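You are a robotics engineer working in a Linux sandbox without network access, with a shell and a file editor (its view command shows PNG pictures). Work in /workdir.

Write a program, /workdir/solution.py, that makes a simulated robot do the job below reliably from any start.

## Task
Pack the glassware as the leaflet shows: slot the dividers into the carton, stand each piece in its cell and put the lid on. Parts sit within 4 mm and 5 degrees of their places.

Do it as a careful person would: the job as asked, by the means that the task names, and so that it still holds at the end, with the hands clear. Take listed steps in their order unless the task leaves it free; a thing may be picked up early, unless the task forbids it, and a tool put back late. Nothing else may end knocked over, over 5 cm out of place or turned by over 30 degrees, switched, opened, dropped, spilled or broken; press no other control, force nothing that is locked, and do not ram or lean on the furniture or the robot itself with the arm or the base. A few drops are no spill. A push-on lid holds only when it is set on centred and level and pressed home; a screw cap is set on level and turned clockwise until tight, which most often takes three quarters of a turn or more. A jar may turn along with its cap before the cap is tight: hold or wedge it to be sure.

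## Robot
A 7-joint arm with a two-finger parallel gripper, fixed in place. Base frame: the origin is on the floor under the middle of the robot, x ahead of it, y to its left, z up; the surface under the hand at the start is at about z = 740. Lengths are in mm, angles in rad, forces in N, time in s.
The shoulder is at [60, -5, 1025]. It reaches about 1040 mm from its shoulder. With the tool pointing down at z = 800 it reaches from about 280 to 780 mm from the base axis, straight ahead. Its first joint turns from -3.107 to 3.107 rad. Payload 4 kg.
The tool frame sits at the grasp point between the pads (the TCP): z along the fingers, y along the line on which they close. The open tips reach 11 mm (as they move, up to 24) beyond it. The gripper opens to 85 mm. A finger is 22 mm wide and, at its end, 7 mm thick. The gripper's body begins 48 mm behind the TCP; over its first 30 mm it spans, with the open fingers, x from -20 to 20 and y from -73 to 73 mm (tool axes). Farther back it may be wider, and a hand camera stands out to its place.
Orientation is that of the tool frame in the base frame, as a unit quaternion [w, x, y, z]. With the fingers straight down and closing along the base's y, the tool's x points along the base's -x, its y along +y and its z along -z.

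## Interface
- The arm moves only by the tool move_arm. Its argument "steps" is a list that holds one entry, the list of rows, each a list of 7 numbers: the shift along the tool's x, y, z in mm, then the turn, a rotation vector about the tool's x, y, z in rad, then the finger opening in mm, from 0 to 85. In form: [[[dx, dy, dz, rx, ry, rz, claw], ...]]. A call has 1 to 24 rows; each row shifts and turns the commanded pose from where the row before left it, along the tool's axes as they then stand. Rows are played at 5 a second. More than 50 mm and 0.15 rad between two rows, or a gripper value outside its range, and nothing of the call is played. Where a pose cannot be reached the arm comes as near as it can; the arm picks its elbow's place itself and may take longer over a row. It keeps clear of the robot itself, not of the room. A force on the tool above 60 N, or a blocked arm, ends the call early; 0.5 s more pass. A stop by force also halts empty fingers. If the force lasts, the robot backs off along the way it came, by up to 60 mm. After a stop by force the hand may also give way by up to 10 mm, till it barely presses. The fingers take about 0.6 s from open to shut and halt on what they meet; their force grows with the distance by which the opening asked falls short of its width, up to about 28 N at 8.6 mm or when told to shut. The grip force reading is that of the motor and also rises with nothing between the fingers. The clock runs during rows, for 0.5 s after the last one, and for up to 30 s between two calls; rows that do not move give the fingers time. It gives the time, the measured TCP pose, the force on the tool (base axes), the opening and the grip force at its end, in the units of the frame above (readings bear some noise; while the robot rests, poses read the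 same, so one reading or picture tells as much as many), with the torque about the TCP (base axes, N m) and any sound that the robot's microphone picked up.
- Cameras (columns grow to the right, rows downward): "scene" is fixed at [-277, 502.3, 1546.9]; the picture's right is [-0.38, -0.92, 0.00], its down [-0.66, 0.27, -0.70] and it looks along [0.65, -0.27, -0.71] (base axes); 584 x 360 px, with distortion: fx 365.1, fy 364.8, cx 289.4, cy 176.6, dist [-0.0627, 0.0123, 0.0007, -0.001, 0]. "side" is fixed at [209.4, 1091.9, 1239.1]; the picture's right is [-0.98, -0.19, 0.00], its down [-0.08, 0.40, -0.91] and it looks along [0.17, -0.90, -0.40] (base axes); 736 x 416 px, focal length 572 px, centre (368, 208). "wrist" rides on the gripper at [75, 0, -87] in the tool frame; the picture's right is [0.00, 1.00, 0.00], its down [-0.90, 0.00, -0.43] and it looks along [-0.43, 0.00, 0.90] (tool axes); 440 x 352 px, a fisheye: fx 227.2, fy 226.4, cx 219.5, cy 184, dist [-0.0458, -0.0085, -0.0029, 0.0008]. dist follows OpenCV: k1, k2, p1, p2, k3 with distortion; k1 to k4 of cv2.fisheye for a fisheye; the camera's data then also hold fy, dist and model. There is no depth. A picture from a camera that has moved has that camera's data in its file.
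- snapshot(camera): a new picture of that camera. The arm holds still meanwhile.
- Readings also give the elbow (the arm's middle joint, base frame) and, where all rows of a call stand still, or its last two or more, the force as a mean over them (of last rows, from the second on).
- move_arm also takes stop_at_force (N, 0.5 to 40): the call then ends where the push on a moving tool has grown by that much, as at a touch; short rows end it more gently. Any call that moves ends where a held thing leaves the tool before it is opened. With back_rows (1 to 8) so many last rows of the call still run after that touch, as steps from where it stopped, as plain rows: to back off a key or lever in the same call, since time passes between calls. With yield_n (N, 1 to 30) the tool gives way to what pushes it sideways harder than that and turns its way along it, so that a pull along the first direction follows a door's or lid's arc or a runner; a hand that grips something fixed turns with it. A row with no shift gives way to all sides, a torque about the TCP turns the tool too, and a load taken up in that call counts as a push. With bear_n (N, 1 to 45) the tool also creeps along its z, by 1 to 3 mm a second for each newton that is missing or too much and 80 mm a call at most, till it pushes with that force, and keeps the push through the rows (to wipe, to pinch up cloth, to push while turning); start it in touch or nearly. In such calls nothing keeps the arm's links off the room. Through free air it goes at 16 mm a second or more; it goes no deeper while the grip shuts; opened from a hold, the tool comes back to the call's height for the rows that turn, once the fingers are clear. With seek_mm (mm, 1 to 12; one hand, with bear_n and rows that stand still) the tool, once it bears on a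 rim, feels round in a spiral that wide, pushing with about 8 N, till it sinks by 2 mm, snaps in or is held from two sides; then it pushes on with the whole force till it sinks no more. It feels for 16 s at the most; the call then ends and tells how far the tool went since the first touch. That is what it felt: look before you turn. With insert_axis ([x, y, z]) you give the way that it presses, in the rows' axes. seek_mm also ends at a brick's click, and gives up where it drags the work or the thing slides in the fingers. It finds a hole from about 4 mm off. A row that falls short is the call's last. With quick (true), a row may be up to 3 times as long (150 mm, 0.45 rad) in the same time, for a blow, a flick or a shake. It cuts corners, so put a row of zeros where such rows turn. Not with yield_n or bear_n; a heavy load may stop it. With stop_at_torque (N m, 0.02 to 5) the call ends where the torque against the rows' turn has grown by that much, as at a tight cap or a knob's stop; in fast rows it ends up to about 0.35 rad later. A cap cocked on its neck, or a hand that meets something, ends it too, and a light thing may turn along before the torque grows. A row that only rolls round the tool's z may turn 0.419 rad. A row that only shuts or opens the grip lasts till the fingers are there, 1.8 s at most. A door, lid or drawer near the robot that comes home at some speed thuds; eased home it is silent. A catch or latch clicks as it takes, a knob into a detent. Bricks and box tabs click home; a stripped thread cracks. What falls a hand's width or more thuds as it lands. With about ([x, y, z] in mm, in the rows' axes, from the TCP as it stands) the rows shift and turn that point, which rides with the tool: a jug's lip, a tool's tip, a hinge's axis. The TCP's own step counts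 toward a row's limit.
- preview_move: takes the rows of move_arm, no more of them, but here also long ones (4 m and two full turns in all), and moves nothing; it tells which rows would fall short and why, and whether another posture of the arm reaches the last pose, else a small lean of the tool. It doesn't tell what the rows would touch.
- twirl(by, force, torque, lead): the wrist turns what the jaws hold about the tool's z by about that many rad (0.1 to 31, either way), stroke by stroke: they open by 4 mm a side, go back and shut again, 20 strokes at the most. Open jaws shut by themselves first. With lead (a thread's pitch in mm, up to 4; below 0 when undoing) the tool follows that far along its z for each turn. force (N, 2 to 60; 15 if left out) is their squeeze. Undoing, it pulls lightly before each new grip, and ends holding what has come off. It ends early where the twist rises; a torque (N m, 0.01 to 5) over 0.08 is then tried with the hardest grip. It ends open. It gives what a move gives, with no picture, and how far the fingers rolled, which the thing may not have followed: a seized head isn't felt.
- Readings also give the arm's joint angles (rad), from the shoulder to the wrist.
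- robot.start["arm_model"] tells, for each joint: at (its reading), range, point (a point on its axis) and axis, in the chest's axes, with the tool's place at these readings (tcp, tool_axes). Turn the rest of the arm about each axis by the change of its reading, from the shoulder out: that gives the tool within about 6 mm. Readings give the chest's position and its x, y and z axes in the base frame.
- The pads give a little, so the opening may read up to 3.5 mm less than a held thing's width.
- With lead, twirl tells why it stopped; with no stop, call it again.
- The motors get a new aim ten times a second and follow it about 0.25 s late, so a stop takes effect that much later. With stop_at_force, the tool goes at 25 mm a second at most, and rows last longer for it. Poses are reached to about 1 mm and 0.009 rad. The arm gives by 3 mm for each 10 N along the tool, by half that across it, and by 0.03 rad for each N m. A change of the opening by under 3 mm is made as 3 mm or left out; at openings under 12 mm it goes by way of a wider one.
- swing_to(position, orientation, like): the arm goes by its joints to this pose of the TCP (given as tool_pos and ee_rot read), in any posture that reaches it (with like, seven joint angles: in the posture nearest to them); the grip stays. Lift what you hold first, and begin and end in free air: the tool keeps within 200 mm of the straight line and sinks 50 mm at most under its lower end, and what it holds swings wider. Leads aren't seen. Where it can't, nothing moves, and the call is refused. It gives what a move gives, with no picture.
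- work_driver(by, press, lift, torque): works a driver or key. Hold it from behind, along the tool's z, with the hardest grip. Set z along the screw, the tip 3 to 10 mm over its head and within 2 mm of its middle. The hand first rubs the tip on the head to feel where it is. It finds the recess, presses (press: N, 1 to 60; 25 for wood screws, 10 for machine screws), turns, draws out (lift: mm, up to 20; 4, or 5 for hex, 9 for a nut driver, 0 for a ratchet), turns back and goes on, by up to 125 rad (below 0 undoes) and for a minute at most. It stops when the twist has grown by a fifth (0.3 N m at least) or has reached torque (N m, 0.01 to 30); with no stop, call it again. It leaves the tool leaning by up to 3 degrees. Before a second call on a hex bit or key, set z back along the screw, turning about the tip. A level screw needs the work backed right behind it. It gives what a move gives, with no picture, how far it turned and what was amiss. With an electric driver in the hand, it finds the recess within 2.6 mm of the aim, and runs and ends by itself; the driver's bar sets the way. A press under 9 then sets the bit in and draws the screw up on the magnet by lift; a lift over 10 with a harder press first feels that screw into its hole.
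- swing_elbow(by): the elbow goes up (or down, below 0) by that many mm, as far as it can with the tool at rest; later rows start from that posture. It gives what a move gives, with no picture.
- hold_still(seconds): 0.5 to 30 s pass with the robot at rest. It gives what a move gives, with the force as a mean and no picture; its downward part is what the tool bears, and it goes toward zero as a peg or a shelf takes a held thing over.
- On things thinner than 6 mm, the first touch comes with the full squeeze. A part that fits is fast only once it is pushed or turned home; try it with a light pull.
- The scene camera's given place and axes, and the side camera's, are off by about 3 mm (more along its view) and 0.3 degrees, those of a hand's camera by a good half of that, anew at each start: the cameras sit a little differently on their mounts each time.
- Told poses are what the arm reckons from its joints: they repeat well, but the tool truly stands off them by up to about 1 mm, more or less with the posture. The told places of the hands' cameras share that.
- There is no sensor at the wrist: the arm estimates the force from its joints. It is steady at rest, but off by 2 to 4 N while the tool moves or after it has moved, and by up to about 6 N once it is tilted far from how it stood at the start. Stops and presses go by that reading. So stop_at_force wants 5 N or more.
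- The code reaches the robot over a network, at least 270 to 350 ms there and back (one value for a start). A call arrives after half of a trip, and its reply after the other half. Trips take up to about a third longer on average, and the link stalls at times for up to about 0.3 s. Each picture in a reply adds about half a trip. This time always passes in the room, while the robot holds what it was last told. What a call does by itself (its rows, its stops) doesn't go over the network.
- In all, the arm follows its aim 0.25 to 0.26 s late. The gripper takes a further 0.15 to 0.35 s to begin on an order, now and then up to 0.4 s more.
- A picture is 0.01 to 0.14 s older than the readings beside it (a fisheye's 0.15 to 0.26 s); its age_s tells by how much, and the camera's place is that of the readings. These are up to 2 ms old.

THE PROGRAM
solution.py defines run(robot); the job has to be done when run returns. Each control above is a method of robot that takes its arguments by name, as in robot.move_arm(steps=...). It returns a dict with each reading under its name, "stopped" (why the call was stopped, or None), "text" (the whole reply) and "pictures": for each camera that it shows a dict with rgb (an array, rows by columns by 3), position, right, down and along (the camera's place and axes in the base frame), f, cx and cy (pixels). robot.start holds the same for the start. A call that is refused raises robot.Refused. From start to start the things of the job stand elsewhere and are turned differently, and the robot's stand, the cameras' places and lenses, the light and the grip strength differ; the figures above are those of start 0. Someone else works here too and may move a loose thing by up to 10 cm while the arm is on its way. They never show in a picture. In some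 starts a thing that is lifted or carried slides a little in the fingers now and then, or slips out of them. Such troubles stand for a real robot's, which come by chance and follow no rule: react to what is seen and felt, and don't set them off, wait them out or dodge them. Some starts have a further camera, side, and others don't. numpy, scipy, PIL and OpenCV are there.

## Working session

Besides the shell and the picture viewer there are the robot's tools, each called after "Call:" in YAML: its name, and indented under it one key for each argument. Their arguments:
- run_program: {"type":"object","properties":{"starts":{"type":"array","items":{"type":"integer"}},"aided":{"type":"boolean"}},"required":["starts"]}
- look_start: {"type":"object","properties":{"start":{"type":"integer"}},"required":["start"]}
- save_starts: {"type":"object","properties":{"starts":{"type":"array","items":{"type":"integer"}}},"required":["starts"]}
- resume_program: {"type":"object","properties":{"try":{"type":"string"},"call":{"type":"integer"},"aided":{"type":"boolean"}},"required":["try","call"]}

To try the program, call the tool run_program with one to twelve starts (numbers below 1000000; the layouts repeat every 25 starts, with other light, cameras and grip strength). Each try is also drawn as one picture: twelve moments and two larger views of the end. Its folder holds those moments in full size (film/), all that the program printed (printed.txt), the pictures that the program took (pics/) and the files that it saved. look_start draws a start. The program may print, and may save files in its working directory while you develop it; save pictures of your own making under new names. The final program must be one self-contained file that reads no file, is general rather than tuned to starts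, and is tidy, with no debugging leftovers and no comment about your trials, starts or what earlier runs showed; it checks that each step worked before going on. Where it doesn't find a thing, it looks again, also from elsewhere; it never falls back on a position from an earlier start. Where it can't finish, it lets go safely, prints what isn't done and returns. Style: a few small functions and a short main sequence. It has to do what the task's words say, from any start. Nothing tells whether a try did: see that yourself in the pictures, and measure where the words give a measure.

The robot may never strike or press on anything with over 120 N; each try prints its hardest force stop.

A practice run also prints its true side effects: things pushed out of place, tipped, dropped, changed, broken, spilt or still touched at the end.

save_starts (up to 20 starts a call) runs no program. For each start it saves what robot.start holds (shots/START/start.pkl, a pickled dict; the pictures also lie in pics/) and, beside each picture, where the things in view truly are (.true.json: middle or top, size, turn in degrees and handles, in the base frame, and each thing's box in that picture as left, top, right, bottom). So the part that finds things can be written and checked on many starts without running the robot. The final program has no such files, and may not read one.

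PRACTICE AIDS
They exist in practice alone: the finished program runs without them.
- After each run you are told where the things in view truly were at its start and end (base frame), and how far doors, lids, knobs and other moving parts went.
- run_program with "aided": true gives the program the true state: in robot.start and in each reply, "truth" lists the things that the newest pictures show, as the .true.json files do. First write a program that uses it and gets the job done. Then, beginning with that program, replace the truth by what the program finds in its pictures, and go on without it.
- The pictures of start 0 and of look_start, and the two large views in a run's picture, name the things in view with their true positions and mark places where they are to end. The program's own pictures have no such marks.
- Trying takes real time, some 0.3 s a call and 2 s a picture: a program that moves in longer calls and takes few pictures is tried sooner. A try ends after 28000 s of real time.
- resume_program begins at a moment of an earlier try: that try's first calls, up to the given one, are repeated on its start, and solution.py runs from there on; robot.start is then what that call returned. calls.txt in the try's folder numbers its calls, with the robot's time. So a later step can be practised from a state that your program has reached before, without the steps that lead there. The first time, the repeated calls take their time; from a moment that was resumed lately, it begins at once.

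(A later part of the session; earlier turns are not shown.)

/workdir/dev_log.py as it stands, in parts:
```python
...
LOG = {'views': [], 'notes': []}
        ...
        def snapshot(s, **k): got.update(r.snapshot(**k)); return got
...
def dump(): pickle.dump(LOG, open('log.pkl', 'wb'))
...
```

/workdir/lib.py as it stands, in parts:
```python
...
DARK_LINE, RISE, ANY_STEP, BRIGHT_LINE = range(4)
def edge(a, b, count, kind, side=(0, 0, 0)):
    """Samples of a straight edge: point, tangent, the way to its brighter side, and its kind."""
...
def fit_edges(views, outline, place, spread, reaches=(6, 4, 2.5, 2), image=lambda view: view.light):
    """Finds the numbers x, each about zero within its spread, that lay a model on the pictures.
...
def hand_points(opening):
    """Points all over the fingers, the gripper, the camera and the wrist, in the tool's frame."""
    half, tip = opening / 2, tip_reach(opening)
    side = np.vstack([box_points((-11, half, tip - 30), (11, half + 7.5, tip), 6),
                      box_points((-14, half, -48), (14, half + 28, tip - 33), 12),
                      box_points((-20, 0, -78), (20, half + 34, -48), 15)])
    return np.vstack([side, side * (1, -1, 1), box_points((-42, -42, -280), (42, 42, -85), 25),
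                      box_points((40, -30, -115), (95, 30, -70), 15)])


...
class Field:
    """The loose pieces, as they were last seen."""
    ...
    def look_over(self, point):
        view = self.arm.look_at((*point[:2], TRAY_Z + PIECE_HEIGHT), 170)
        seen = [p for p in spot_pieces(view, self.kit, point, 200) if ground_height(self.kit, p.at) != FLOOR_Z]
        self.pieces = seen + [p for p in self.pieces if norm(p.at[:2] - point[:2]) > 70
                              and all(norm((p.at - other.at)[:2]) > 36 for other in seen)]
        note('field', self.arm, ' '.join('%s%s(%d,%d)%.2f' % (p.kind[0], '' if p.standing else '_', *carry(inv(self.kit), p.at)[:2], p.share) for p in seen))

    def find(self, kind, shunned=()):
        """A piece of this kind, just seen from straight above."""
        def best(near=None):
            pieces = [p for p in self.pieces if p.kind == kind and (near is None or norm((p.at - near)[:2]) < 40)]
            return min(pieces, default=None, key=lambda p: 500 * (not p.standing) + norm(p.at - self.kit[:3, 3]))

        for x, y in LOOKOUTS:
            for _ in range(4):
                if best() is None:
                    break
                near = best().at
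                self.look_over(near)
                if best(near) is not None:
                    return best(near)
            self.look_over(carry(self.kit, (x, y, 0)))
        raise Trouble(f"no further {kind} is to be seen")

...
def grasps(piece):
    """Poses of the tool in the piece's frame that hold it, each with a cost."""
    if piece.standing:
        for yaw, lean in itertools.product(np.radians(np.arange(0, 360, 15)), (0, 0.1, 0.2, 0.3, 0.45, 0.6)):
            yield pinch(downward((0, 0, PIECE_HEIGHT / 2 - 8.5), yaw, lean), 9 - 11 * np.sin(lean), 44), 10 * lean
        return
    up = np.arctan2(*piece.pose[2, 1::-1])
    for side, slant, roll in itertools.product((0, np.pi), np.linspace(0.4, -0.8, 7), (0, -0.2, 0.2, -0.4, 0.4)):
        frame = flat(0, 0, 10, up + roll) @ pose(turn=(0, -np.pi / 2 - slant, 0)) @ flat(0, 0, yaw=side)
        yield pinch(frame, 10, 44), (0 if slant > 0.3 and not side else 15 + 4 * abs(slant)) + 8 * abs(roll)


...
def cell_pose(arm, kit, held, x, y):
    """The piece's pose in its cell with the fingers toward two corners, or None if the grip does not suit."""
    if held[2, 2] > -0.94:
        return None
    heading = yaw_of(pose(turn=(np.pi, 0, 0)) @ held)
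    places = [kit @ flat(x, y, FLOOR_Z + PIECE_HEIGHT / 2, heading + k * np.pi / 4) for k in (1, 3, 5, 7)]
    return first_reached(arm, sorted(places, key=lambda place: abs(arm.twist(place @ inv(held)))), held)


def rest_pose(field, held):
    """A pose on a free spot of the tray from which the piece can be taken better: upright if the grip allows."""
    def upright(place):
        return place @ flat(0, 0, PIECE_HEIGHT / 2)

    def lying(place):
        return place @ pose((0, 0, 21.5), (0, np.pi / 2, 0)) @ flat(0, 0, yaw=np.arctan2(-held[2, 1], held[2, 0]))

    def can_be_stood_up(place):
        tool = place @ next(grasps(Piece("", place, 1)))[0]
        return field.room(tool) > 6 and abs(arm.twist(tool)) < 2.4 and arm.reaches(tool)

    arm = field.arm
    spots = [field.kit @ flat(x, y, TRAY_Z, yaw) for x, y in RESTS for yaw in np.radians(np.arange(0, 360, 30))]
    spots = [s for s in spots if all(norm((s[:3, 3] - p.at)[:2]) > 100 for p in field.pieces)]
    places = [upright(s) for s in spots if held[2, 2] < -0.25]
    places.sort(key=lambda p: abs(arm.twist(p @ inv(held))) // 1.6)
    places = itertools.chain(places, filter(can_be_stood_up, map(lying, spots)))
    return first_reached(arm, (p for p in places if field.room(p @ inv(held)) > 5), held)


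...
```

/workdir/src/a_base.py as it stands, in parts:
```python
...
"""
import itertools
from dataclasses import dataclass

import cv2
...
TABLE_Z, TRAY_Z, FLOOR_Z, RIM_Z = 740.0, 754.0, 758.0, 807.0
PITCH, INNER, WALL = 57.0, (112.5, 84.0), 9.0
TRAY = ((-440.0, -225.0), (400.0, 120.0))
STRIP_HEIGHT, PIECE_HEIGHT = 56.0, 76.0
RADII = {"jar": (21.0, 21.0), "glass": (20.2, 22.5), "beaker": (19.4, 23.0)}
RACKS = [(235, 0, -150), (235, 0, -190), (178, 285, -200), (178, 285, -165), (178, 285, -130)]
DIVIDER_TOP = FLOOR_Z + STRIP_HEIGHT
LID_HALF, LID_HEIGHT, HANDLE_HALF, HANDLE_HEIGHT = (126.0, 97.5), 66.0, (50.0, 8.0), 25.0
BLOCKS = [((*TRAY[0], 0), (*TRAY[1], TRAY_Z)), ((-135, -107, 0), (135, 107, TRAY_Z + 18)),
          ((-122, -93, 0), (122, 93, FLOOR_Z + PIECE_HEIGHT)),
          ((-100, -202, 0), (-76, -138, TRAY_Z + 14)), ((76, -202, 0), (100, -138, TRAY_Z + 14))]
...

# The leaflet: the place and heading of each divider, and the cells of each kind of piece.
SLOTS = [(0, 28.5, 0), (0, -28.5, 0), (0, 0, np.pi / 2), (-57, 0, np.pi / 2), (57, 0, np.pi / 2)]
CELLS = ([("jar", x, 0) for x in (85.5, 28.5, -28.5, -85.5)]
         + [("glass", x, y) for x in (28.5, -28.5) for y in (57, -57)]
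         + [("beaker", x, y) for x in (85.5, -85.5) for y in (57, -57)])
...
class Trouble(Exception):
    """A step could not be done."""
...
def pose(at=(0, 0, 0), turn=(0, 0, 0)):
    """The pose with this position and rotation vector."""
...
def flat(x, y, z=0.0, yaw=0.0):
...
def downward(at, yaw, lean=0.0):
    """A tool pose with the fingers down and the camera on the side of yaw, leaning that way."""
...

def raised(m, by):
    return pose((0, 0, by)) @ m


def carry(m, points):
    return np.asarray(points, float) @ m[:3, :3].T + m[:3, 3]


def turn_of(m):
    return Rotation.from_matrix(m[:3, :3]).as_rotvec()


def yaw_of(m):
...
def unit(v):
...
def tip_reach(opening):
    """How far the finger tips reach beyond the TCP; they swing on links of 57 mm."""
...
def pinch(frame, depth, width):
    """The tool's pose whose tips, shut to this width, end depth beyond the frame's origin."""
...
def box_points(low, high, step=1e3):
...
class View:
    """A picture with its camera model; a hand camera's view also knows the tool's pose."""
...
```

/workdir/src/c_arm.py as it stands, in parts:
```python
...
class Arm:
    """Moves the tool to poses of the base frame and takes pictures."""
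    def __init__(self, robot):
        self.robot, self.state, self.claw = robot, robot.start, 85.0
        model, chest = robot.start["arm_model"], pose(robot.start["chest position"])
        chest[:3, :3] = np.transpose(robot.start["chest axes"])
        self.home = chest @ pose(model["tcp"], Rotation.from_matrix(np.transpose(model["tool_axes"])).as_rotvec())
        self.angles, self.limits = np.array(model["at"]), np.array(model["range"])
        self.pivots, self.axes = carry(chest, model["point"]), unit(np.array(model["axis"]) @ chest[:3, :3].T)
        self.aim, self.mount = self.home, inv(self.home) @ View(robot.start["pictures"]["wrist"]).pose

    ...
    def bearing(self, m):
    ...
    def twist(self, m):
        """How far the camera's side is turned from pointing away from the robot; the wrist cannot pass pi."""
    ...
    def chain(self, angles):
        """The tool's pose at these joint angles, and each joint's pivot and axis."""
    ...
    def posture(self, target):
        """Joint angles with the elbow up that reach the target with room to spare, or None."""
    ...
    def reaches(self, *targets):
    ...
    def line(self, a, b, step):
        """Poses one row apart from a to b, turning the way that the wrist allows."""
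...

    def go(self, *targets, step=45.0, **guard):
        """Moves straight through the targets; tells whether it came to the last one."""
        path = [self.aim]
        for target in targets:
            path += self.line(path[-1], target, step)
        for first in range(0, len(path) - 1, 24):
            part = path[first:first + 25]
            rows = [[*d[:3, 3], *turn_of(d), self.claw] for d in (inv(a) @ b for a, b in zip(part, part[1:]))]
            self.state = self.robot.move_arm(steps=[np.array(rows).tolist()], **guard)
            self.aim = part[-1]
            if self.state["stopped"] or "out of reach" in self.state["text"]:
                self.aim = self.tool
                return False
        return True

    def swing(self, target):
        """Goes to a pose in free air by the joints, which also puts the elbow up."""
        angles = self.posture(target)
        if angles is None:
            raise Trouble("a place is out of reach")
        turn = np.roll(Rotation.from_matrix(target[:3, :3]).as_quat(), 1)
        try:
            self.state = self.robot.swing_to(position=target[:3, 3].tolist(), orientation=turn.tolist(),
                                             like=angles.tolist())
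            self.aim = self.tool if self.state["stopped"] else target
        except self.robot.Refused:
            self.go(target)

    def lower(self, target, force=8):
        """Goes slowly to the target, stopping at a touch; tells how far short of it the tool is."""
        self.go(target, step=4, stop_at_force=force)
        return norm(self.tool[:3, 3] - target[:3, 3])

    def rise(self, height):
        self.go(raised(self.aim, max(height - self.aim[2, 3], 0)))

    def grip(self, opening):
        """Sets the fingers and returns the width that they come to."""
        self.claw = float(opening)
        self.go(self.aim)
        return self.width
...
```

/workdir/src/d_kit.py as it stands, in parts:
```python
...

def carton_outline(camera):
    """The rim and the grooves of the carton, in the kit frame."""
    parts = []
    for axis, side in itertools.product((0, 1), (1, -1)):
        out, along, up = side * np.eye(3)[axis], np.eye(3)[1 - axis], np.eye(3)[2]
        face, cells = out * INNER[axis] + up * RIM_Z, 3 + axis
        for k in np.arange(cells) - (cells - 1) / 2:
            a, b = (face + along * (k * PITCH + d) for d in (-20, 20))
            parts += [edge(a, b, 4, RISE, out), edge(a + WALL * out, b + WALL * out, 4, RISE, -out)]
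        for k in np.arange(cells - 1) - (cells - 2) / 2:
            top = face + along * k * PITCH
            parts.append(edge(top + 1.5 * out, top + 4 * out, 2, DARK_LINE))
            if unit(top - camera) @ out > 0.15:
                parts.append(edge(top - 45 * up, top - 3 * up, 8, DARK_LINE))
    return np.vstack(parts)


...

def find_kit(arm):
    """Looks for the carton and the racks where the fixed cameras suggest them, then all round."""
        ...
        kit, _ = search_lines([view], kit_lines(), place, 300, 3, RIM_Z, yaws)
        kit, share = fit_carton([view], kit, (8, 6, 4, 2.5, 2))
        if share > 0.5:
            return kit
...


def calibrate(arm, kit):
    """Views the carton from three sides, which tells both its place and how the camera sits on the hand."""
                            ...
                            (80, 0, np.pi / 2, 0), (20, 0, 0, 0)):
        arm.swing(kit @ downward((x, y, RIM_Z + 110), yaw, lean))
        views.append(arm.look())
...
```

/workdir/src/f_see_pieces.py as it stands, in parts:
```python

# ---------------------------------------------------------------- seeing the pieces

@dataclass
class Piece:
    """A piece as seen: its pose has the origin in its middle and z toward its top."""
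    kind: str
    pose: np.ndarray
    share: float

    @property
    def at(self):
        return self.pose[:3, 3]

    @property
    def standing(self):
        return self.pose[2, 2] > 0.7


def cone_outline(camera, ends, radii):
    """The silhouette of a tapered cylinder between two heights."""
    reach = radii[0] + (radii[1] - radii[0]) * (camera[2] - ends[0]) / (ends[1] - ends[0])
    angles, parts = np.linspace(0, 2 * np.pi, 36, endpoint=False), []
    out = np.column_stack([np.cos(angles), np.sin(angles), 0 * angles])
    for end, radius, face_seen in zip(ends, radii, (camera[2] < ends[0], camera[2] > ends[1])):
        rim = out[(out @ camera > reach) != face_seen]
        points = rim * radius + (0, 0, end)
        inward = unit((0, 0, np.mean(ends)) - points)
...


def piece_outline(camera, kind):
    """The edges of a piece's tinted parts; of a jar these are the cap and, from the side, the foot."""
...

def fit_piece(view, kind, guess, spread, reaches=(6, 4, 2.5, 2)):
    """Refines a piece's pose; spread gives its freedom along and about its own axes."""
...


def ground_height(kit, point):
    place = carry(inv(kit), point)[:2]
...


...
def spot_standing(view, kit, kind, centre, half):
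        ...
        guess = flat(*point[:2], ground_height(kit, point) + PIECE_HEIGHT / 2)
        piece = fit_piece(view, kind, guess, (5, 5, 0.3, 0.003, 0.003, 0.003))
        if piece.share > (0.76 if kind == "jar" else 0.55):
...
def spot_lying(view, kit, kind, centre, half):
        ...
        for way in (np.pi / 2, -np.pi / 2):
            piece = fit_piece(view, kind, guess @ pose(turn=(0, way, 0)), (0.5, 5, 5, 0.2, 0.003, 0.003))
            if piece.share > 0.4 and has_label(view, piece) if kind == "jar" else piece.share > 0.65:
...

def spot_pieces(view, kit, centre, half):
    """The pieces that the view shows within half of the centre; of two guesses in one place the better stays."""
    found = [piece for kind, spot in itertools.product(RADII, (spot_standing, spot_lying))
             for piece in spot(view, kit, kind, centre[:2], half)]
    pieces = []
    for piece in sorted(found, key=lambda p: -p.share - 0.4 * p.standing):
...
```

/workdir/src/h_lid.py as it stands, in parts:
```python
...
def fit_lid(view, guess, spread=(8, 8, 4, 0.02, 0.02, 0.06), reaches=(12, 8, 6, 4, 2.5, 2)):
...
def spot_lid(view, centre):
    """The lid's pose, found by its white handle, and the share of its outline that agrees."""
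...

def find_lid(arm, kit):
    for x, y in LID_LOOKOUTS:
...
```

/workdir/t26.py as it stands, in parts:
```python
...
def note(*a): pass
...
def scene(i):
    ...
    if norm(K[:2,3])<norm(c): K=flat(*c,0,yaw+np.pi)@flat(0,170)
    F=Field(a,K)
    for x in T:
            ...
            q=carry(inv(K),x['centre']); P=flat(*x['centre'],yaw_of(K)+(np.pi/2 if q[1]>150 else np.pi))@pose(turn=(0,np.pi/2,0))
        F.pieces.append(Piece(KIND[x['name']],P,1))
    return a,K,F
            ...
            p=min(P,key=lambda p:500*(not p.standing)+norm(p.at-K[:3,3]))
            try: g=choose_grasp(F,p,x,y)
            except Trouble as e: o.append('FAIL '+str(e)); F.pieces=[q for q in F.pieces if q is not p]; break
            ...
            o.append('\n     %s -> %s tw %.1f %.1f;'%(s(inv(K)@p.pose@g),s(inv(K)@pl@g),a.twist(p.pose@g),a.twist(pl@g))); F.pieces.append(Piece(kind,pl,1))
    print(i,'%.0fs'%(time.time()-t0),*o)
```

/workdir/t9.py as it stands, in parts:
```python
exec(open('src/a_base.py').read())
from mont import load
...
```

```bash
cd /workdir && python3 - <<'E'
def sub(f,a,b):
    s=open(f).read(); assert a in s,(f,a); open(f,'w').write(s.replace(a,b))
def cut(f,a,b,new):
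    s=open(f).read(); i=s.index(a); j=s.index(b,i) if b else len(s); open(f,'w').write(s[:i]+new+s[j:])
f='src/a_base.py'
cut(f,'BLOCKS =','# The leaflet:','''BLOCKS = [((*TRAY[0], 0), (*TRAY[1], TRAY_Z)), ((-135, -107, 0), (135, 107, TRAY_Z + 20)),
          ((-122, -93, 0), (122, 93, DIVIDER_TOP)),
          ((-100, -202, 0), (-76, -138, TRAY_Z + 14)), ((76, -202, 0), (100, -138, TRAY_Z + 14))]

# Where to look for pieces and for the lid, and where a piece can be set down between two grips.
LOOKOUTS = [(-260, -120), (-440, -110), (-430, 100), (-260, 110), (0, -180), (0, 0), (-340, -10), (-180, 0),
            (-580, -60), (-350, 240), (-560, 150), (-550, -200), (-350, -200), (-150, -190), (-60, 150), (200, -160)]
LID_LOOKOUTS = [(320, 20), (250, -30), (400, 60), (300, -150), (0, 0), (150, 0), (-300, 0)]
RESTS = [(0, -175), *itertools.product((-220, -290, -360), (-150, -80, -10, 60))]

# The height at which the tool and its load pass over everything, and the opening that takes in a piece.
SAFE_Z, PIECE_OPENING = 935.0, 62.0

''')
sub(f,'LID_HALF, LID_HEIGHT, HANDLE_HALF, HANDLE_HEIGHT = (126.0, 97.5), 66.0, (50.0, 8.0), 25.0','LID_HALF, LID_HEIGHT, LID_SEAT, HANDLE_HALF, HANDLE_HEIGHT = (126.0, 97.5), 66.0, 840.0, (50.0, 8.0), 25.0')
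sub(f,'''def raised(m, by):
    return pose((0, 0, by)) @ m
''','''def raised(m, by):
    return pose((0, 0, by)) @ m


def aloft(m):
    return raised(m, max(SAFE_Z - m[2, 3], 0))


def apart(a, b):
    """The level distance between two points."""
    return norm(np.subtract(a[:2], b[:2]))
''')
f='src/c_arm.py'
sub(f,'self.robot, self.state, self.claw = robot, robot.start, 85.0','self.robot, self.state, self.claw, self.source = robot, robot.start, 85.0, None')
cut(f,'    def go(self',None,'''    def go(self, *targets, step=45.0, **guard):
        """Moves straight through the targets; only a guarded move may end early."""
        path = [self.aim]
        for target in targets:
            path += self.line(path[-1], target, step)
        for first in range(0, len(path) - 1, 24):
            part = path[first:first + 25]
            rows = [[*d[:3, 3], *turn_of(d), self.claw] for d in (inv(a) @ b for a, b in zip(part, part[1:]))]
            if not self.arrived(self.robot.move_arm(steps=[np.array(rows).tolist()], **guard), part[-1]):
                if guard:
                    return
                raise Trouble("the arm was stopped on its way")

    def arrived(self, reply, target):
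        """Takes in the reply to a move and tells whether the tool came to the target."""
        self.state = reply
        there = not reply["stopped"] and norm((self.tool - target)[:3, 3]) < 12
        self.aim = target if there else self.tool
        if not there: note('SHORT', self, inv(target) @ self.tool, reply["stopped"])
        return there

    def travel(self, target):
        """Goes to a pose through the free air over the bench, by the joints, which also puts the elbow up."""
        over = next((m for m in (aloft(target), target) if self.reaches(m)), None)
        if over is None:
            raise Trouble("a place is out of reach")
        self.rise()
        turn = np.roll(Rotation.from_matrix(over[:3, :3]).as_quat(), 1)
        try:
            self.arrived(self.robot.swing_to(position=over[:3, 3].tolist(), orientation=turn.tolist(),
                                             like=self.posture(over).tolist()), over)
        except self.robot.Refused as e:
            note('REFUSED', self, e)
            self.go(over)
        if not np.allclose(self.aim, target):
            self.go(target, step=20)

    def rise(self):
        if self.aim[2, 3] < SAFE_Z - 5:
            self.go(aloft(self.aim), step=20)

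    def lower(self, target, force=8):
        """Goes slowly to the target, stopping at a touch; tells how far short of it the tool is."""
        self.go(target, step=4, stop_at_force=force)
        return norm((self.tool - target)[:3, 3])

    def grip(self, opening):
        self.claw, self.source = float(opening), None
        self.go(self.aim)

    def take(self, target, width, name):
        """Lowers the open fingers onto a thing of this width and shuts them; remembers where it was taken."""
        if self.lower(target, 7) > 3:
            raise Trouble(f"the way to the {name} is blocked")
        self.grip(max(width - 16, 0))
        self.source, self.held_width = self.aim, width
        self.check_hold(name)

    @property
    def holding(self):
        return self.source is not None and abs(self.width - self.held_width) < 1.5 + 0.15 * self.held_width

    def check_hold(self, name):
        if not self.holding:
            raise Trouble(f"the {name} is not in the fingers")

    def let_go(self):
        self.grip(min(self.width + 14, 85))

    def put_back(self):
        """Returns what the fingers hold to where it was taken, lets go and rises."""
        with suppress(Trouble):
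            if self.holding:
                if apart(self.aim[:3, 3], self.source[:3, 3]) > 3:
                    self.rise()
                    self.go(aloft(self.source), step=25)
                self.lower(self.source, 12)
        with suppress(Trouble):
            if self.source is not None:
                self.let_go()
            self.rise()

    def look(self):
        picture = self.robot.snapshot(camera="wrist")["pictures"]["wrist"]
        return View(picture, self.tool, self.mount, self.width)

    def look_at(self, point, distance, yaw=None):
        """A view of the point from this distance, from as straight above as the arm reaches."""
        yaw = self.bearing(pose(point)) if yaw is None else yaw
        for lean in np.arange(0, 1, 0.1):
            target = downward(point, yaw, lean) @ pose((0, 0, -distance))
            if self.reaches(target):
                break
        self.claw = 85.0
        self.travel(target)
        return self.look()
''')
sub('src/a_base.py','import itertools\n','import itertools\nfrom contextlib import suppress\n')
f='src/d_kit.py'
cut(f,'def carton_outline','def find_kit','''def carton_outline(camera, dividers=0):
    """The carton's rim in the kit frame, with its grooves, or else with the first so many dividers."""
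    parts = [edge(*carry(flat(x, y, DIVIDER_TOP, yaw), [(8 - length / 2, 0, 0), (length / 2 - 8, 0, 0)]), 16, BRIGHT_LINE)
             for (length, _, _), (x, y, yaw) in zip(RACKS, SLOTS[:dividers])]
    for axis, side in itertools.product((0, 1), (1, -1)):
        out, along, up = side * np.eye(3)[axis], np.eye(3)[1 - axis], np.eye(3)[2]
        face, cells = out * INNER[axis] + up * RIM_Z, 3 + axis
        for k in np.arange(cells) - (cells - 1) / 2:
            a, b = (face + along * (k * PITCH + d) for d in (-20, 20))
            parts += [edge(a, b, 4, RISE, out), edge(a + WALL * out, b + WALL * out, 4, RISE, -out)]
        for k in np.arange(cells - 1) - (cells - 2) / 2 if dividers < (2, 5)[axis] else ():
            top = face + along * k * PITCH
            parts.append(edge(top + 1.5 * out, top + 4 * out, 2, DARK_LINE))
            if unit(top - camera) @ out > 0.15:
                parts.append(edge(top - 45 * up, top - 3 * up, 8, DARK_LINE))
    return np.vstack(parts)


def fit_carton(views, kit, dividers=0, reaches=(6, 4, 2.5, 2)):
    """The kit frame that fits these views best, and the share of the carton's edges that agree."""
    x, share = fit_edges(views, lambda camera: carton_outline(camera, dividers), lambda x, view: kit @ flat(*x),
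                         (10, 10, 1, 0.05), reaches)
    return kit @ flat(*x), share


''')
sub(f,'fit_carton([view], kit, (8, 6, 4, 2.5, 2))','fit_carton([view], kit, 0, (8, 6, 4, 2.5, 2))')
sub(f,'arm.swing(kit @ downward((x, y, RIM_Z + 110), yaw, lean))','arm.travel(kit @ downward((x, y, SAFE_Z), yaw, lean))')
E
cat > src/e_dividers.py <<'E'


# ---------------------------------------------------------------- the dividers

def fit_strip(view, length, guess, spread, reaches=(6, 4, 2.5, 2)):
    """The pose of the middle of a strip's top edge, and the share of that edge that agrees. Blur may widen it."""
    half = length / 2
    outline = np.vstack([edge((6 - half, 1.5 * s, 0), (half - 6, 1.5 * s, 0), 24, RISE, (0, -s, 0)) for s in (1, -1)]
                        + [edge((s * half, -0.3, -3), (s * half, 0.3, -3), 2, RISE, (-s, 0, 0)) for s in (1, -1)])
    x, share = fit_edges([view], lambda camera: outline,
                         lambda x, view: guess @ flat(*x[:4]) @ np.diag([1, 1 + x[4], 1, 1]), (*spread, 0.3), reaches)
    return guess @ flat(*x[:4]), share


def held_strip(view, length, held):
    """The held strip's pose in the tool's frame, as the view shows it."""
    strip, share = fit_strip(view, length, view.tool @ held, (4, 2, 0.1, 0.02))
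    return inv(view.tool) @ strip, share


def take_strip(arm, kit, length, x, y):
    """Grips a strip in its rack and returns its pose in the tool's frame. The lean shows its far end."""
    grip = pinch(downward((0, 0, -10), 0, 0.35), 12, 3)
    strip = kit @ flat(x, y, TRAY_Z + STRIP_HEIGHT)
    arm.claw = 85.0
    arm.travel(strip @ flat(-40, 0, 85) @ grip)
    strip, share = fit_strip(arm.look(), length, strip, (4, 4, 0.1, 0.03), (10, 6, 4, 2.5, 2))
    note('rack', arm, share, inv(kit) @ strip)
    if share < 0.6:
        raise Trouble("the divider is not in its rack")
    arm.claw = 14.0
    arm.go(raised(strip @ grip, 32), step=15)
    arm.take(strip @ grip, 3, "divider")
    return inv(arm.tool) @ strip


def fit_divider(bench, number):
    """Takes a strip from its rack and lowers it into its grooves, feeling for them from side to side."""
    def tool(height, along=0.0, aside=0.0):
        return bench.kit @ flat(x, y, height + STRIP_HEIGHT, yaw) @ flat(along, aside) @ inv(held)

    arm, length, (x, y, yaw) = bench.arm, RACKS[number][0], SLOTS[number]
    held = take_strip(arm, bench.kit, *RACKS[number])
    gripped, _ = held_strip(arm.look(), length, held)
    arm.rise()
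    arm.go(aloft(tool(RIM_Z)), step=25)
    for along, sweep in ((0, 1.2), (1.2, 1.8), (-1.2, 1.8)):
        arm.go(tool(DIVIDER_TOP + 10), step=15)
        arm.check_hold("divider")
        view, old = arm.look(), bench.kit
        bench.place_carton([view], number)
        seen, share = held_strip(view, length, gripped)
        note('hover', arm, share, inv(gripped) @ seen, inv(held) @ gripped, inv(old) @ bench.kit)
        if share < 0.5 or abs((inv(gripped) @ seen)[0, 3]) > 1.5:
            raise Trouble("the divider has slid in the fingers")
        held = seen @ flat((inv(seen) @ held)[0, 3], 0)
        arm.go(tool(RIM_Z + 2, along), step=4)
        arm.go(*[tool(RIM_Z - 1.5, along, aside) for aside in (0, sweep, -sweep, 0)], step=0.6)
        short = arm.lower(tool(RIM_Z - 8, along), 6)
        short = short if short > 3 else arm.lower(tool(FLOOR_Z - 1.5), 12)
        note('down', arm, short)
        arm.check_hold("divider")
        if short < 8 and arm.tool[2, 3] < RIM_Z + 30:
            break
    else:
        raise Trouble("the divider does not go down")
    arm.let_go()
    arm.rise()
    strip, share = fit_strip(arm.look(), length, bench.kit @ flat(x, y, DIVIDER_TOP, yaw), (0.1, 2, 0.1, 0.01))
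    note('seated', arm, share, inv(bench.kit) @ strip)
    if share < 0.5 or apart(carry(inv(bench.kit), strip[:3, 3]), (x, y)) > 3.5:
        raise Trouble("the divider is not in its place")
E
cat > src/g_pieces.py <<'E'


# ---------------------------------------------------------------- the bench

def hand_points(opening):
    """Points all over the fingers, the gripper, the camera and the wrist, in the tool's frame."""
    half, tip = opening / 2, tip_reach(opening)
    side = np.vstack([box_points((-11, half, tip - 24), (11, half + 7.5, tip), 6),
                      box_points((-14, half, -48), (14, half + 28, tip - 27), 12),
                      box_points((-20, 0, -78), (20, half + 34, -48), 15)])
    return np.vstack([side, side * (1, -1, 1), box_points((-42, -42, -280), (42, 42, -85), 25),
                      box_points((40, -30, -115), (95, 30, -70), 15)])


class Bench:
    """What is known of the bench: the kit's place, the loose pieces as last seen, and the packed ones."""

    def __init__(self, arm):
        self.arm, self.kit, self.loose, self.packed = arm, None, [], []

    def place_carton(self, views, dividers):
        """Follows the carton, which has some play between its corner stops."""
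        kit, share = fit_carton(views, self.kit, dividers)
        note('  carton', self.arm, share, inv(self.kit) @ kit)
        if share < 0.4:
            raise Trouble("the carton is not where it was")
        self.kit = kit

    def look_over(self, point):
        """Looks for pieces round the point; what lies right there is judged anew, elsewhere the better sight counts."""
        self.loose = [p for p in self.loose if apart(p.at, point) > 70]
        view = self.arm.look_at((*point[:2], TRAY_Z + PIECE_HEIGHT), 170)
        for piece in sorted(spot_pieces(view, self.kit, point, 200), key=lambda p: -p.trust):
            if not any(piece.overlaps(p) for p in self.packed + [p for p in self.loose if p.trust >= piece.trust]):
                self.loose = [p for p in self.loose if not piece.overlaps(p)] + [piece]
        note('field', self.arm, ' '.join('%s%s(%d,%d)%.2f' % (p.kind[0], '' if p.standing else '_', *carry(inv(self.kit), p.at)[:2], p.share) for p in self.loose))

    def find(self, kind):
        """A loose piece of this kind, just seen from straight above: a standing one near the carton if there is one."""
        lookouts, point = [carry(self.kit, (x, y, 0)) for x, y in LOOKOUTS], None
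        for _ in range(len(lookouts) + 12):
            piece = min((p for p in self.loose if p.kind == kind), default=None,
                        key=lambda p: apart(p.at, self.kit[:3, 3]) + 500 * (not p.standing))
            if piece is None and not lookouts:
                break
            if piece is not None and point is not None and apart(piece.at, point) < 25:
                return piece
            point = lookouts.pop(0) if piece is None else piece.at
            with suppress(Trouble):
                self.look_over(point)
        raise Trouble(f"no further {kind} is to be seen")

    def room(self, tool, but=None):
        """The least distance of the open hand at this pose from the table, the kit and all pieces but one."""
        points = carry(tool, hand_points(PIECE_OPENING))
        local = carry(inv(self.kit), points)
        gaps = [local[:, 2] - TABLE_Z] + [np.maximum(low - local, local - high).max(1) for low, high in BLOCKS]
        for piece in self.loose + self.packed:
            if piece is not but:
                x, y, z = carry(inv(piece.pose), points).T
                gaps.append(np.maximum(np.hypot(x, y) - 23, abs(z) - PIECE_HEIGHT / 2))
        return np.min(gaps)


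# ---------------------------------------------------------------- handling the pieces

def grasps(piece):
    """Poses of the tool in the piece's frame that hold it, each with a cost.

    A standing piece is held by its top, so that the tips stay over the dividers. For a lying piece
    the first and cheapest grasps slant from its top's side, which lets the hand stand it up.
    """
    if piece.standing:
        for yaw, lean in itertools.product(np.radians(np.arange(0, 360, 15)), (0, 0.1, 0.2, 0.3, 0.45, 0.6)):
            yield pinch(downward((0, 0, PIECE_HEIGHT / 2 - 8.5), yaw, lean), 9 - 11 * np.sin(lean), 44), 10 * lean
        return
    up = np.arctan2(*piece.pose[2, 1::-1])
    for side, slant, roll in itertools.product((0, np.pi), np.linspace(0.4, -0.8, 7), (0, -0.2, 0.2, -0.4, 0.4)):
        frame = flat(0, 0, 6, up + roll) @ pose(turn=(0, -np.pi / 2 - slant, 0)) @ flat(0, 0, yaw=side)
        yield pinch(frame, 12, 44), (0 if slant > 0.3 and not side else 15 + 4 * abs(slant)) + 8 * abs(roll)


def first_reached(arm, places, held):
    """Of these poses of a held thing, the first one that the arm reaches, also from above."""
    return next((place for place in places if arm.reaches(place @ inv(held), aloft(place @ inv(held)))), None)


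def cell_pose(bench, held, x, y):
    """The piece's pose in its cell with the fingers toward two corners, or None if the grip does not suit."""
    if held[2, 2] > -0.94:
        return None
    heading = yaw_of(pose(turn=(np.pi, 0, 0)) @ held)
    places = [bench.kit @ flat(x, y, FLOOR_Z + PIECE_HEIGHT / 2, heading + k * np.pi / 4) for k in (1, 3, 5, 7)]
    return first_reached(bench.arm, sorted(places, key=lambda place: abs(bench.arm.twist(place @ inv(held)))), held)


def rest_pose(bench, held):
    """A pose on a free spot of the tray from which the piece can be taken better: upright if the grip allows."""
    def upright(spot):
        return spot @ flat(0, 0, PIECE_HEIGHT / 2)

    def lying(spot):
        return spot @ pose((0, 0, 21.5), (0, np.pi / 2, 0)) @ flat(0, 0, yaw=np.arctan2(-held[2, 1], held[2, 0]))

    def can_be_stood_up(place):
        tool = place @ next(grasps(Piece("", place)))[0]
        return bench.room(tool) > 4 and abs(arm.twist(tool)) < 2.4 and arm.reaches(tool)

    arm = bench.arm
    spots = [bench.kit @ flat(x, y, TRAY_Z, yaw) for x, y in RESTS for yaw in np.radians(np.arange(0, 360, 30))]
    spots = [s for s in spots if all(apart(s[:3, 3], p.at) > 90 for p in bench.loose)]
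    standing = [p for p in map(upright, spots) if held[2, 2] < -0.25 and bench.room(p @ inv(held)) > 20]
    standing.sort(key=lambda p: abs(arm.twist(p @ inv(held))) // 1.7)
    laid = (p for p in map(lying, spots) if bench.room(p @ inv(held)) > 3 and can_be_stood_up(p))
    return first_reached(arm, itertools.chain(standing, laid), held)


def plan_move(bench, piece, cell):
    """The roomiest grasp of the piece and the pose to bring it to: its cell if it can be done, else a resting place."""
    arm, choices = bench.arm, []
    for grasp, cost in grasps(piece):
        room = bench.room(piece.pose @ grasp, piece)
        if room > 0.5:
            choices.append((cost + 1.5 * abs(arm.twist(piece.pose @ grasp)) - 2 * min(room, 8), grasp))
    ranked = [grasp for _, grasp in sorted(choices, key=lambda choice: choice[0])]
    goals = [lambda held: cell_pose(bench, held, *cell)] if cell and piece.standing else []
    for goal in goals + [lambda held: rest_pose(bench, held)]:
        for grasp in itertools.islice((g for g in ranked if first_reached(arm, [piece.pose], inv(g)) is not None), 12):
            if (place := goal(inv(grasp))) is not None:
                return grasp, place
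    return None


def move_piece(bench, piece, grasp, place):
    """Checks from close by that the piece is still there, then takes it and sets it down at the place."""
    arm, kind = bench.arm, piece.kind
    arm.claw = PIECE_OPENING
    arm.travel(raised(piece.pose @ grasp, 40 if piece.standing else 55))
    near = refit_piece(arm.look(), piece)
    note('near', arm, near.share, inv(piece.pose) @ near.pose, 'grasp', inv(bench.kit) @ piece.pose @ grasp)
    if near.share < 0.4 or norm(near.at - piece.at) > 5 or near.pose[:3, 2] @ piece.pose[:3, 2] < 0:
        raise Trouble(f"the {kind} is not where it was seen")
    arm.go(raised(near.pose @ grasp, 25 if piece.standing else 40), step=10)
    arm.take(near.pose @ grasp, 44, kind)
    tool = place @ inv(near.pose) @ arm.tool
    arm.rise()
    arm.go(aloft(tool), step=30)
    arm.check_hold(kind)
    arm.look()
    short = arm.lower(raised(tool, -1))
    note('down', arm, short)
    arm.check_hold(kind)
    if short > 14:
        raise Trouble(f"the {kind} does not go down")
    arm.let_go()
    bench.loose = [p for p in bench.loose if p is not piece] + [Piece(kind, place)]
    arm.go(raised(arm.aim, 60), step=15)


def cell_filled(bench, view, kind, x, y):
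    """The piece of this kind that the view shows standing in the middle of the cell, or None."""
    place = bench.kit @ flat(x, y, FLOOR_Z + PIECE_HEIGHT / 2)
    piece = fit_rim(view, kind, place)
    note('  filled', bench.arm, piece.share, inv(place) @ piece.pose)
    return piece if piece.share > 0.55 and apart(piece.at, place[:3, 3]) < 3 else None


def pack_piece(bench, kind, x, y):
    """Brings a piece into its cell, if need be by way of resting places and after moving neighbours away."""
    for _ in range(8):
        wanted = bench.find(kind)
        for piece in sorted(bench.loose, key=lambda p: apart(p.at, wanted.at))[:4]:
            if (plan := plan_move(bench, piece, (x, y) if piece is wanted else None)) is not None:
                break
        else:
            raise Trouble(f"the {kind} cannot be reached")
        move_piece(bench, piece, *plan)
        if apart(plan[1][:3, 3], carry(bench.kit, (x, y, 0))) < 10:
            if (packed := cell_filled(bench, bench.arm.look(), kind, x, y)) is not None:
                bench.loose.pop()
                bench.packed.append(packed)
                return
    raise Trouble(f"the {kind} does not come to stand in its cell")
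E
python3 - <<'E'
def sub(f,a,b):
    s=open(f).read(); assert a in s,(f,a); open(f,'w').write(s.replace(a,b))
def cut(f,a,b,new):
    s=open(f).read(); i=s.index(a); j=s.index(b,i) if b else len(s); open(f,'w').write(s[:i]+new+s[j:])
f='/workdir/src/f_see_pieces.py'
cut(f,'@dataclass','def cone_outline','''@dataclass
class Piece:
    """A piece as seen: its pose has the origin in its middle and z toward its top.

    share is how much of its outline agreed; trust also counts that the view was steep and that it stands.
    """
    kind: str
    pose: np.ndarray
    share: float = 0.0
    trust: float = 0.0

    @property
    def at(self):
        return self.pose[:3, 3]

    @property
    def standing(self):
        return self.pose[2, 2] > 0.7

    def overlaps(self, other):
        return apart(self.at, other.at) < 38 and abs(self.at[2] - other.at[2]) < 30


''')
cut(f,'def fit_piece','def ground_height','''def fit_piece(view, kind, guess, spread, outline=piece_outline):
    """Refines a piece's pose; spread gives its freedom along and about its own axes."""
    x, share = fit_edges([view], lambda camera: outline(camera, kind), lambda x, view: guess @ pose(x[:3], x[3:]),
                         spread, image=lambda view: view.tint[kind])
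    piece = Piece(kind, guess @ pose(x[:3], x[3:]), share)
    piece.trust = share + 0.4 * piece.standing + 2 * unit(view.pose[:3, 3] - piece.at)[2]
    return piece


def fit_rim(view, kind, guess):
    """Refines the place of a standing piece by its top alone, which also shows in a cell."""
    def outline(camera, kind):
        return cone_outline(camera, (36, 37.7), (RADII[kind][1],) * 2) if kind != "jar" else piece_outline(camera, kind)

    return fit_piece(view, kind, guess, STANDING_PLAY, outline)


def refit_piece(view, piece):
    """The piece as this view shows it; a lying one is also tried the other way round."""
    if piece.standing:
        return max(fit_piece(view, piece.kind, piece.pose, STANDING_PLAY), fit_rim(view, piece.kind, piece.pose),
                   key=lambda p: p.share)
    fits = [fit_piece(view, piece.kind, piece.pose @ pose(turn=(turn, 0, 0)), LYING_PLAY) for turn in (0, np.pi)]
    note('  ways', LOG['arm'], *[f.share for f in fits])
    return fits[1] if fits[1].share > fits[0].share + 0.1 else fits[0]


''')
sub(f,'(5, 5, 0.3, 0.003, 0.003, 0.003)','STANDING_PLAY')
sub(f,'(0.5, 5, 5, 0.2, 0.003, 0.003)','LYING_PLAY')
sub(f,'''seeing the pieces

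''','''seeing the pieces

STANDING_PLAY, LYING_PLAY = (5, 5, 0.3, 0.003, 0.003, 0.003), (0.5, 5, 5, 0.2, 0.003, 0.003)


''')
cut(f,'def spot_pieces',None,'''def spot_pieces(view, kit, centre, half):
    """All that looks like a piece within half of the centre; one thing may give several guesses."""
    return [piece for kind, spot in itertools.product(RADII, (spot_standing, spot_lying))
            for piece in spot(view, kit, kind, centre[:2], half)]
''')
f='/workdir/src/h_lid.py'
cut(f,'def find_lid',None,'''def find_lid(bench):
    for x, y in LID_LOOKOUTS:
        point = carry(bench.kit, (x, y, TRAY_Z + LID_HEIGHT))
        lid, share = spot_lid(bench.arm.look_at(point, 230), point)
        note('lid', bench.arm, share, lid if lid is None else inv(bench.kit) @ lid)
        if share > 0.8:
            return lid
    raise Trouble("the lid is not to be seen")


def take_lid(arm, lid):
    """Shuts the fingers on the handle; returns the pose in the tool's frame that the lid takes once it hangs."""
    def grip(lean, roll):
        return pinch(pose((0, 0, HANDLE_HEIGHT - 4), (roll, 0, 0)) @ downward((0, 0, 0), 0, lean), 11, 16)

    ways = sorted((lid, lid @ flat(0, 0, yaw=np.pi)), key=lambda way: abs(arm.twist(way @ grip(0, 0))))
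    for roll, lid, lean in itertools.product((0, 0.1, -0.1, 0.2, -0.2, 0.3, -0.3), ways, (0.35, 0.5, 0.65, 0.8)):
        if first_reached(arm, [lid], inv(grip(lean, roll))) is not None:
            break
    else:
        raise Trouble("the lid is out of reach")
    arm.claw = 45.0
    arm.travel(raised(lid @ grip(lean, roll), 40))
    near, share = fit_lid(arm.look(), lid, (3, 3, 1, 0.005, 0.005, 0.02), (6, 4, 2.5, 2))
    note('near', arm, share, inv(lid) @ near, lean, roll)
    if share < 0.6 or norm((near - lid)[:3, 3]) > 6:
        raise Trouble("the lid is not where it was seen")
    arm.take(near @ grip(lean, roll), 16, "lid's handle")
    return inv(grip(lean, 0))


def clear_rack(bench, number):
    """Slides the lid aside if it leaves the fingers no room at this rack."""
    arm, lid = bench.arm, find_lid(bench)
    rack = carry(inv(lid) @ bench.kit, (*RACKS[number][1:], 0))[:2]
    gap = norm(np.maximum(abs(rack) - LID_HALF, 0))
    if gap < 33:
        take_lid(arm, lid)
        arm.lower(pose(bench.kit[:3, 1] * (39 - gap)) @ arm.aim, 15)
        arm.let_go()


def put_lid(bench):
    """Sets the lid on the carton and presses it home."""
    arm = bench.arm
    held = take_lid(arm, find_lid(bench))
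    ways = [bench.kit @ flat(0, 0, LID_SEAT, yaw) for yaw in (0, np.pi)]
    seat = first_reached(arm, sorted(ways, key=lambda way: abs(arm.twist(way @ inv(held)))), held)
    if seat is None:
        raise Trouble("the carton is out of reach with the lid")
    arm.go(raised(arm.aim, 105), step=15)
    for x, y in ((0, 0), (1.5, 1.5), (-1.5, -1.5), (1.5, -1.5), (-1.5, 1.5)):
        arm.go(raised(seat, 82) @ inv(held), step=20)
        arm.check_hold("lid")
        view = arm.look()
        lid, share = fit_lid(view, view.tool @ held)
        note('over', arm, share, inv(view.tool @ held) @ lid)
        if share < 0.6:
            raise Trouble("the lid has turned in the fingers")
        held = inv(view.tool) @ lid
        arm.go(raised(seat, 72) @ flat(x, y) @ inv(held), step=5)
        short = arm.lower(raised(seat, -2) @ flat(x, y) @ inv(held))
        note('down', arm, short)
        arm.check_hold("lid")
        if short < 10:
            break
    else:
        raise Trouble("the lid does not go down")
    arm.lower(raised(arm.aim, -12), 18)
    arm.let_go()
    arm.rise()
    lid, share = fit_lid(arm.look_at(seat[:3, 3], 200), seat)
    note('end', arm, share, inv(seat) @ lid)
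    if share < 0.6 or norm((lid - seat)[:3, 3]) > 4 or norm(turn_of(inv(seat) @ lid)) > 0.04:
        raise Trouble("the lid is not home")
''')
E
cat > src/i_main.py <<'E'


# ---------------------------------------------------------------- the job

def locate_kit(bench):
    bench.kit = LOG['kit'] = calibrate(bench.arm, find_kit(bench.arm))


def place_divider(bench, number):
    if number == len(RACKS) - 1:
        clear_rack(bench, number)
    fit_divider(bench, number)


def view_carton(bench):
    """Views of the carton from both ends, which also renew its place."""
    views = [bench.arm.look_at(carry(bench.kit, (x, 0, RIM_Z)), 150, yaw_of(bench.kit) + yaw)
             for x, yaw in ((-20, 0), (20, np.pi))]
    bench.place_carton(views, len(SLOTS))
    return views


def survey(bench):
    view_carton(bench)
    for x, y in LOOKOUTS[:4]:
        with suppress(Trouble):
            bench.look_over(carry(bench.kit, (x, y, 0)))


def check_cells(bench):
    views = view_carton(bench)
    for cell in CELLS:
        for view in views:
            cell_filled(bench, view, *cell)


def attempt(bench, step, *args, tries=6):
    """Does a step; after a trouble it puts back what it holds and begins the step anew."""
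    for left in reversed(range(tries)):
        try:
            return step(bench, *args)
        except (Trouble, bench.arm.robot.Refused) as e:
            print('%.0f' % bench.arm.state['time'], LOG['tag'], e); note('TROUBLE', bench.arm, e); bench.arm.look()
            bench.arm.put_back()
            if not left:
                raise


def run(robot):
    bench = Bench(Arm(robot))
    LOG['arm'] = bench.arm
    steps = [("finding the carton", locate_kit),
             *((f"divider {k + 1}", place_divider, k) for k in range(len(SLOTS))),
             ("finding the pieces", survey),
             *((f"{cell[0]} {k % 4 + 1}", pack_piece, *cell) for k, cell in enumerate(CELLS)),
             ("checking the cells", check_cells),
             ("the lid", put_lid)]
    try:
      for done, (name, step, *args) in enumerate(steps):
        try:
            LOG['tag'] = name; note('==', bench.arm, name)
            attempt(bench, step, *args)
        except (Trouble, robot.Refused) as trouble:
            print(f"Stopped: {trouble}. Not done: {name}")
            return
      print("The glassware is packed and the lid is on.")
    finally: dump()
E
echo > x_none.py; ./build.sh x_none.py; python3 - <<'E'
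import re
s=open('/workdir/t26.py').read()
s=s.replace('F=Field(a,K)','F=Bench(a); F.kit=K').replace('F.pieces','F.loose')
i=s.index("            try: g=choose_grasp"); j=s.index("    print(i,")
s=s[:i]+'''            plan=plan_move(F,p,(x,y))
            if plan is None: o.append('FAIL'); F.loose=[q for q in F.loose if q is not p]; break
            g,pl=plan; room=F.room(p.pose@g,p); F.loose=[q for q in F.loose if q is not p]
            if apart(pl[:3,3],carry(K,(x,y,0)))<10: o.append('%s%d/%d'%(kind[0],round(10*np.arccos(min(1,-g[2,2]))),min(room,9))); F.packed.append(Piece(kind,pl)); break
            o.append('%s>%s'%('L' if not p.standing else 'S', ('U' if pl[2,2]>.7 else 'L')+str(carry(inv(K),pl[:3,3])[:2].round().astype(int)))); F.loose.append(Piece(kind,pl,1))
'''+s[j:]
open('/workdir/t26.py','w').write(s)
E
python3 t26.py $(seq 0 24) | sed 's/[jgb][01]\/[89]//g; s/  */ /g'
```

```text
0 2s 
1 3s 
2 3s g2/9 b2/9 
3 4s L>L[ 0 -175] FAIL L>U[ 0 -175] S>U[ 0 -175] S>U[-290 -150] S>U[ 0 -175] S>U[-220 60] 
4 2s L>L[ 0 -175] FAIL L>U[ 0 -175] 
5 2s j0/7 
6 2s L>U[ 0 -175] L>L[ 0 -175] L>U[-290 -80] 
7 2s L>L[ 0 -175] L>U[-290 -150] 
8 2s j2/9 L>L[ 0 -175] L>U[-290 -80] 
9 1s 
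10 2s 
11 2s L>L[ 0 -175] L>U[-290 -80] 
12 2s L>L[ 0 -175] L>U[-360 60] 
13 2s L>U[ 0 -175] 
14 2s 
15 2s L>U[ 0 -175] 
16 2s L>U[ 0 -175] L>L[ 0 -175] L>U[-290 -10] 
17 2s L>L[ 0 -175] L>U[-290 -150] 
18 3s L>L[ 0 -175] L>U[-290 -150] L>U[ 0 -175] 
19 3s L>L[ 0 -175] L>U[-290 -80] L>U[ 0 -175] 
20 3s L>L[ 0 -175] L>U[-290 -150] L>U[ 0 -175] 
21 2s 
22 3s L>U[ 0 -175] L>L[ 0 -175] L>U[-290 -80] 
23 7s L>U[ 0 -175] L>L[ 0 -175] L>U[-290 -150] L>U[ 0 -175] S>U[ 0 -175] S>U[-290 -150] S>U[ 0 -175] S>U[-220 60] 
24 2s 
```

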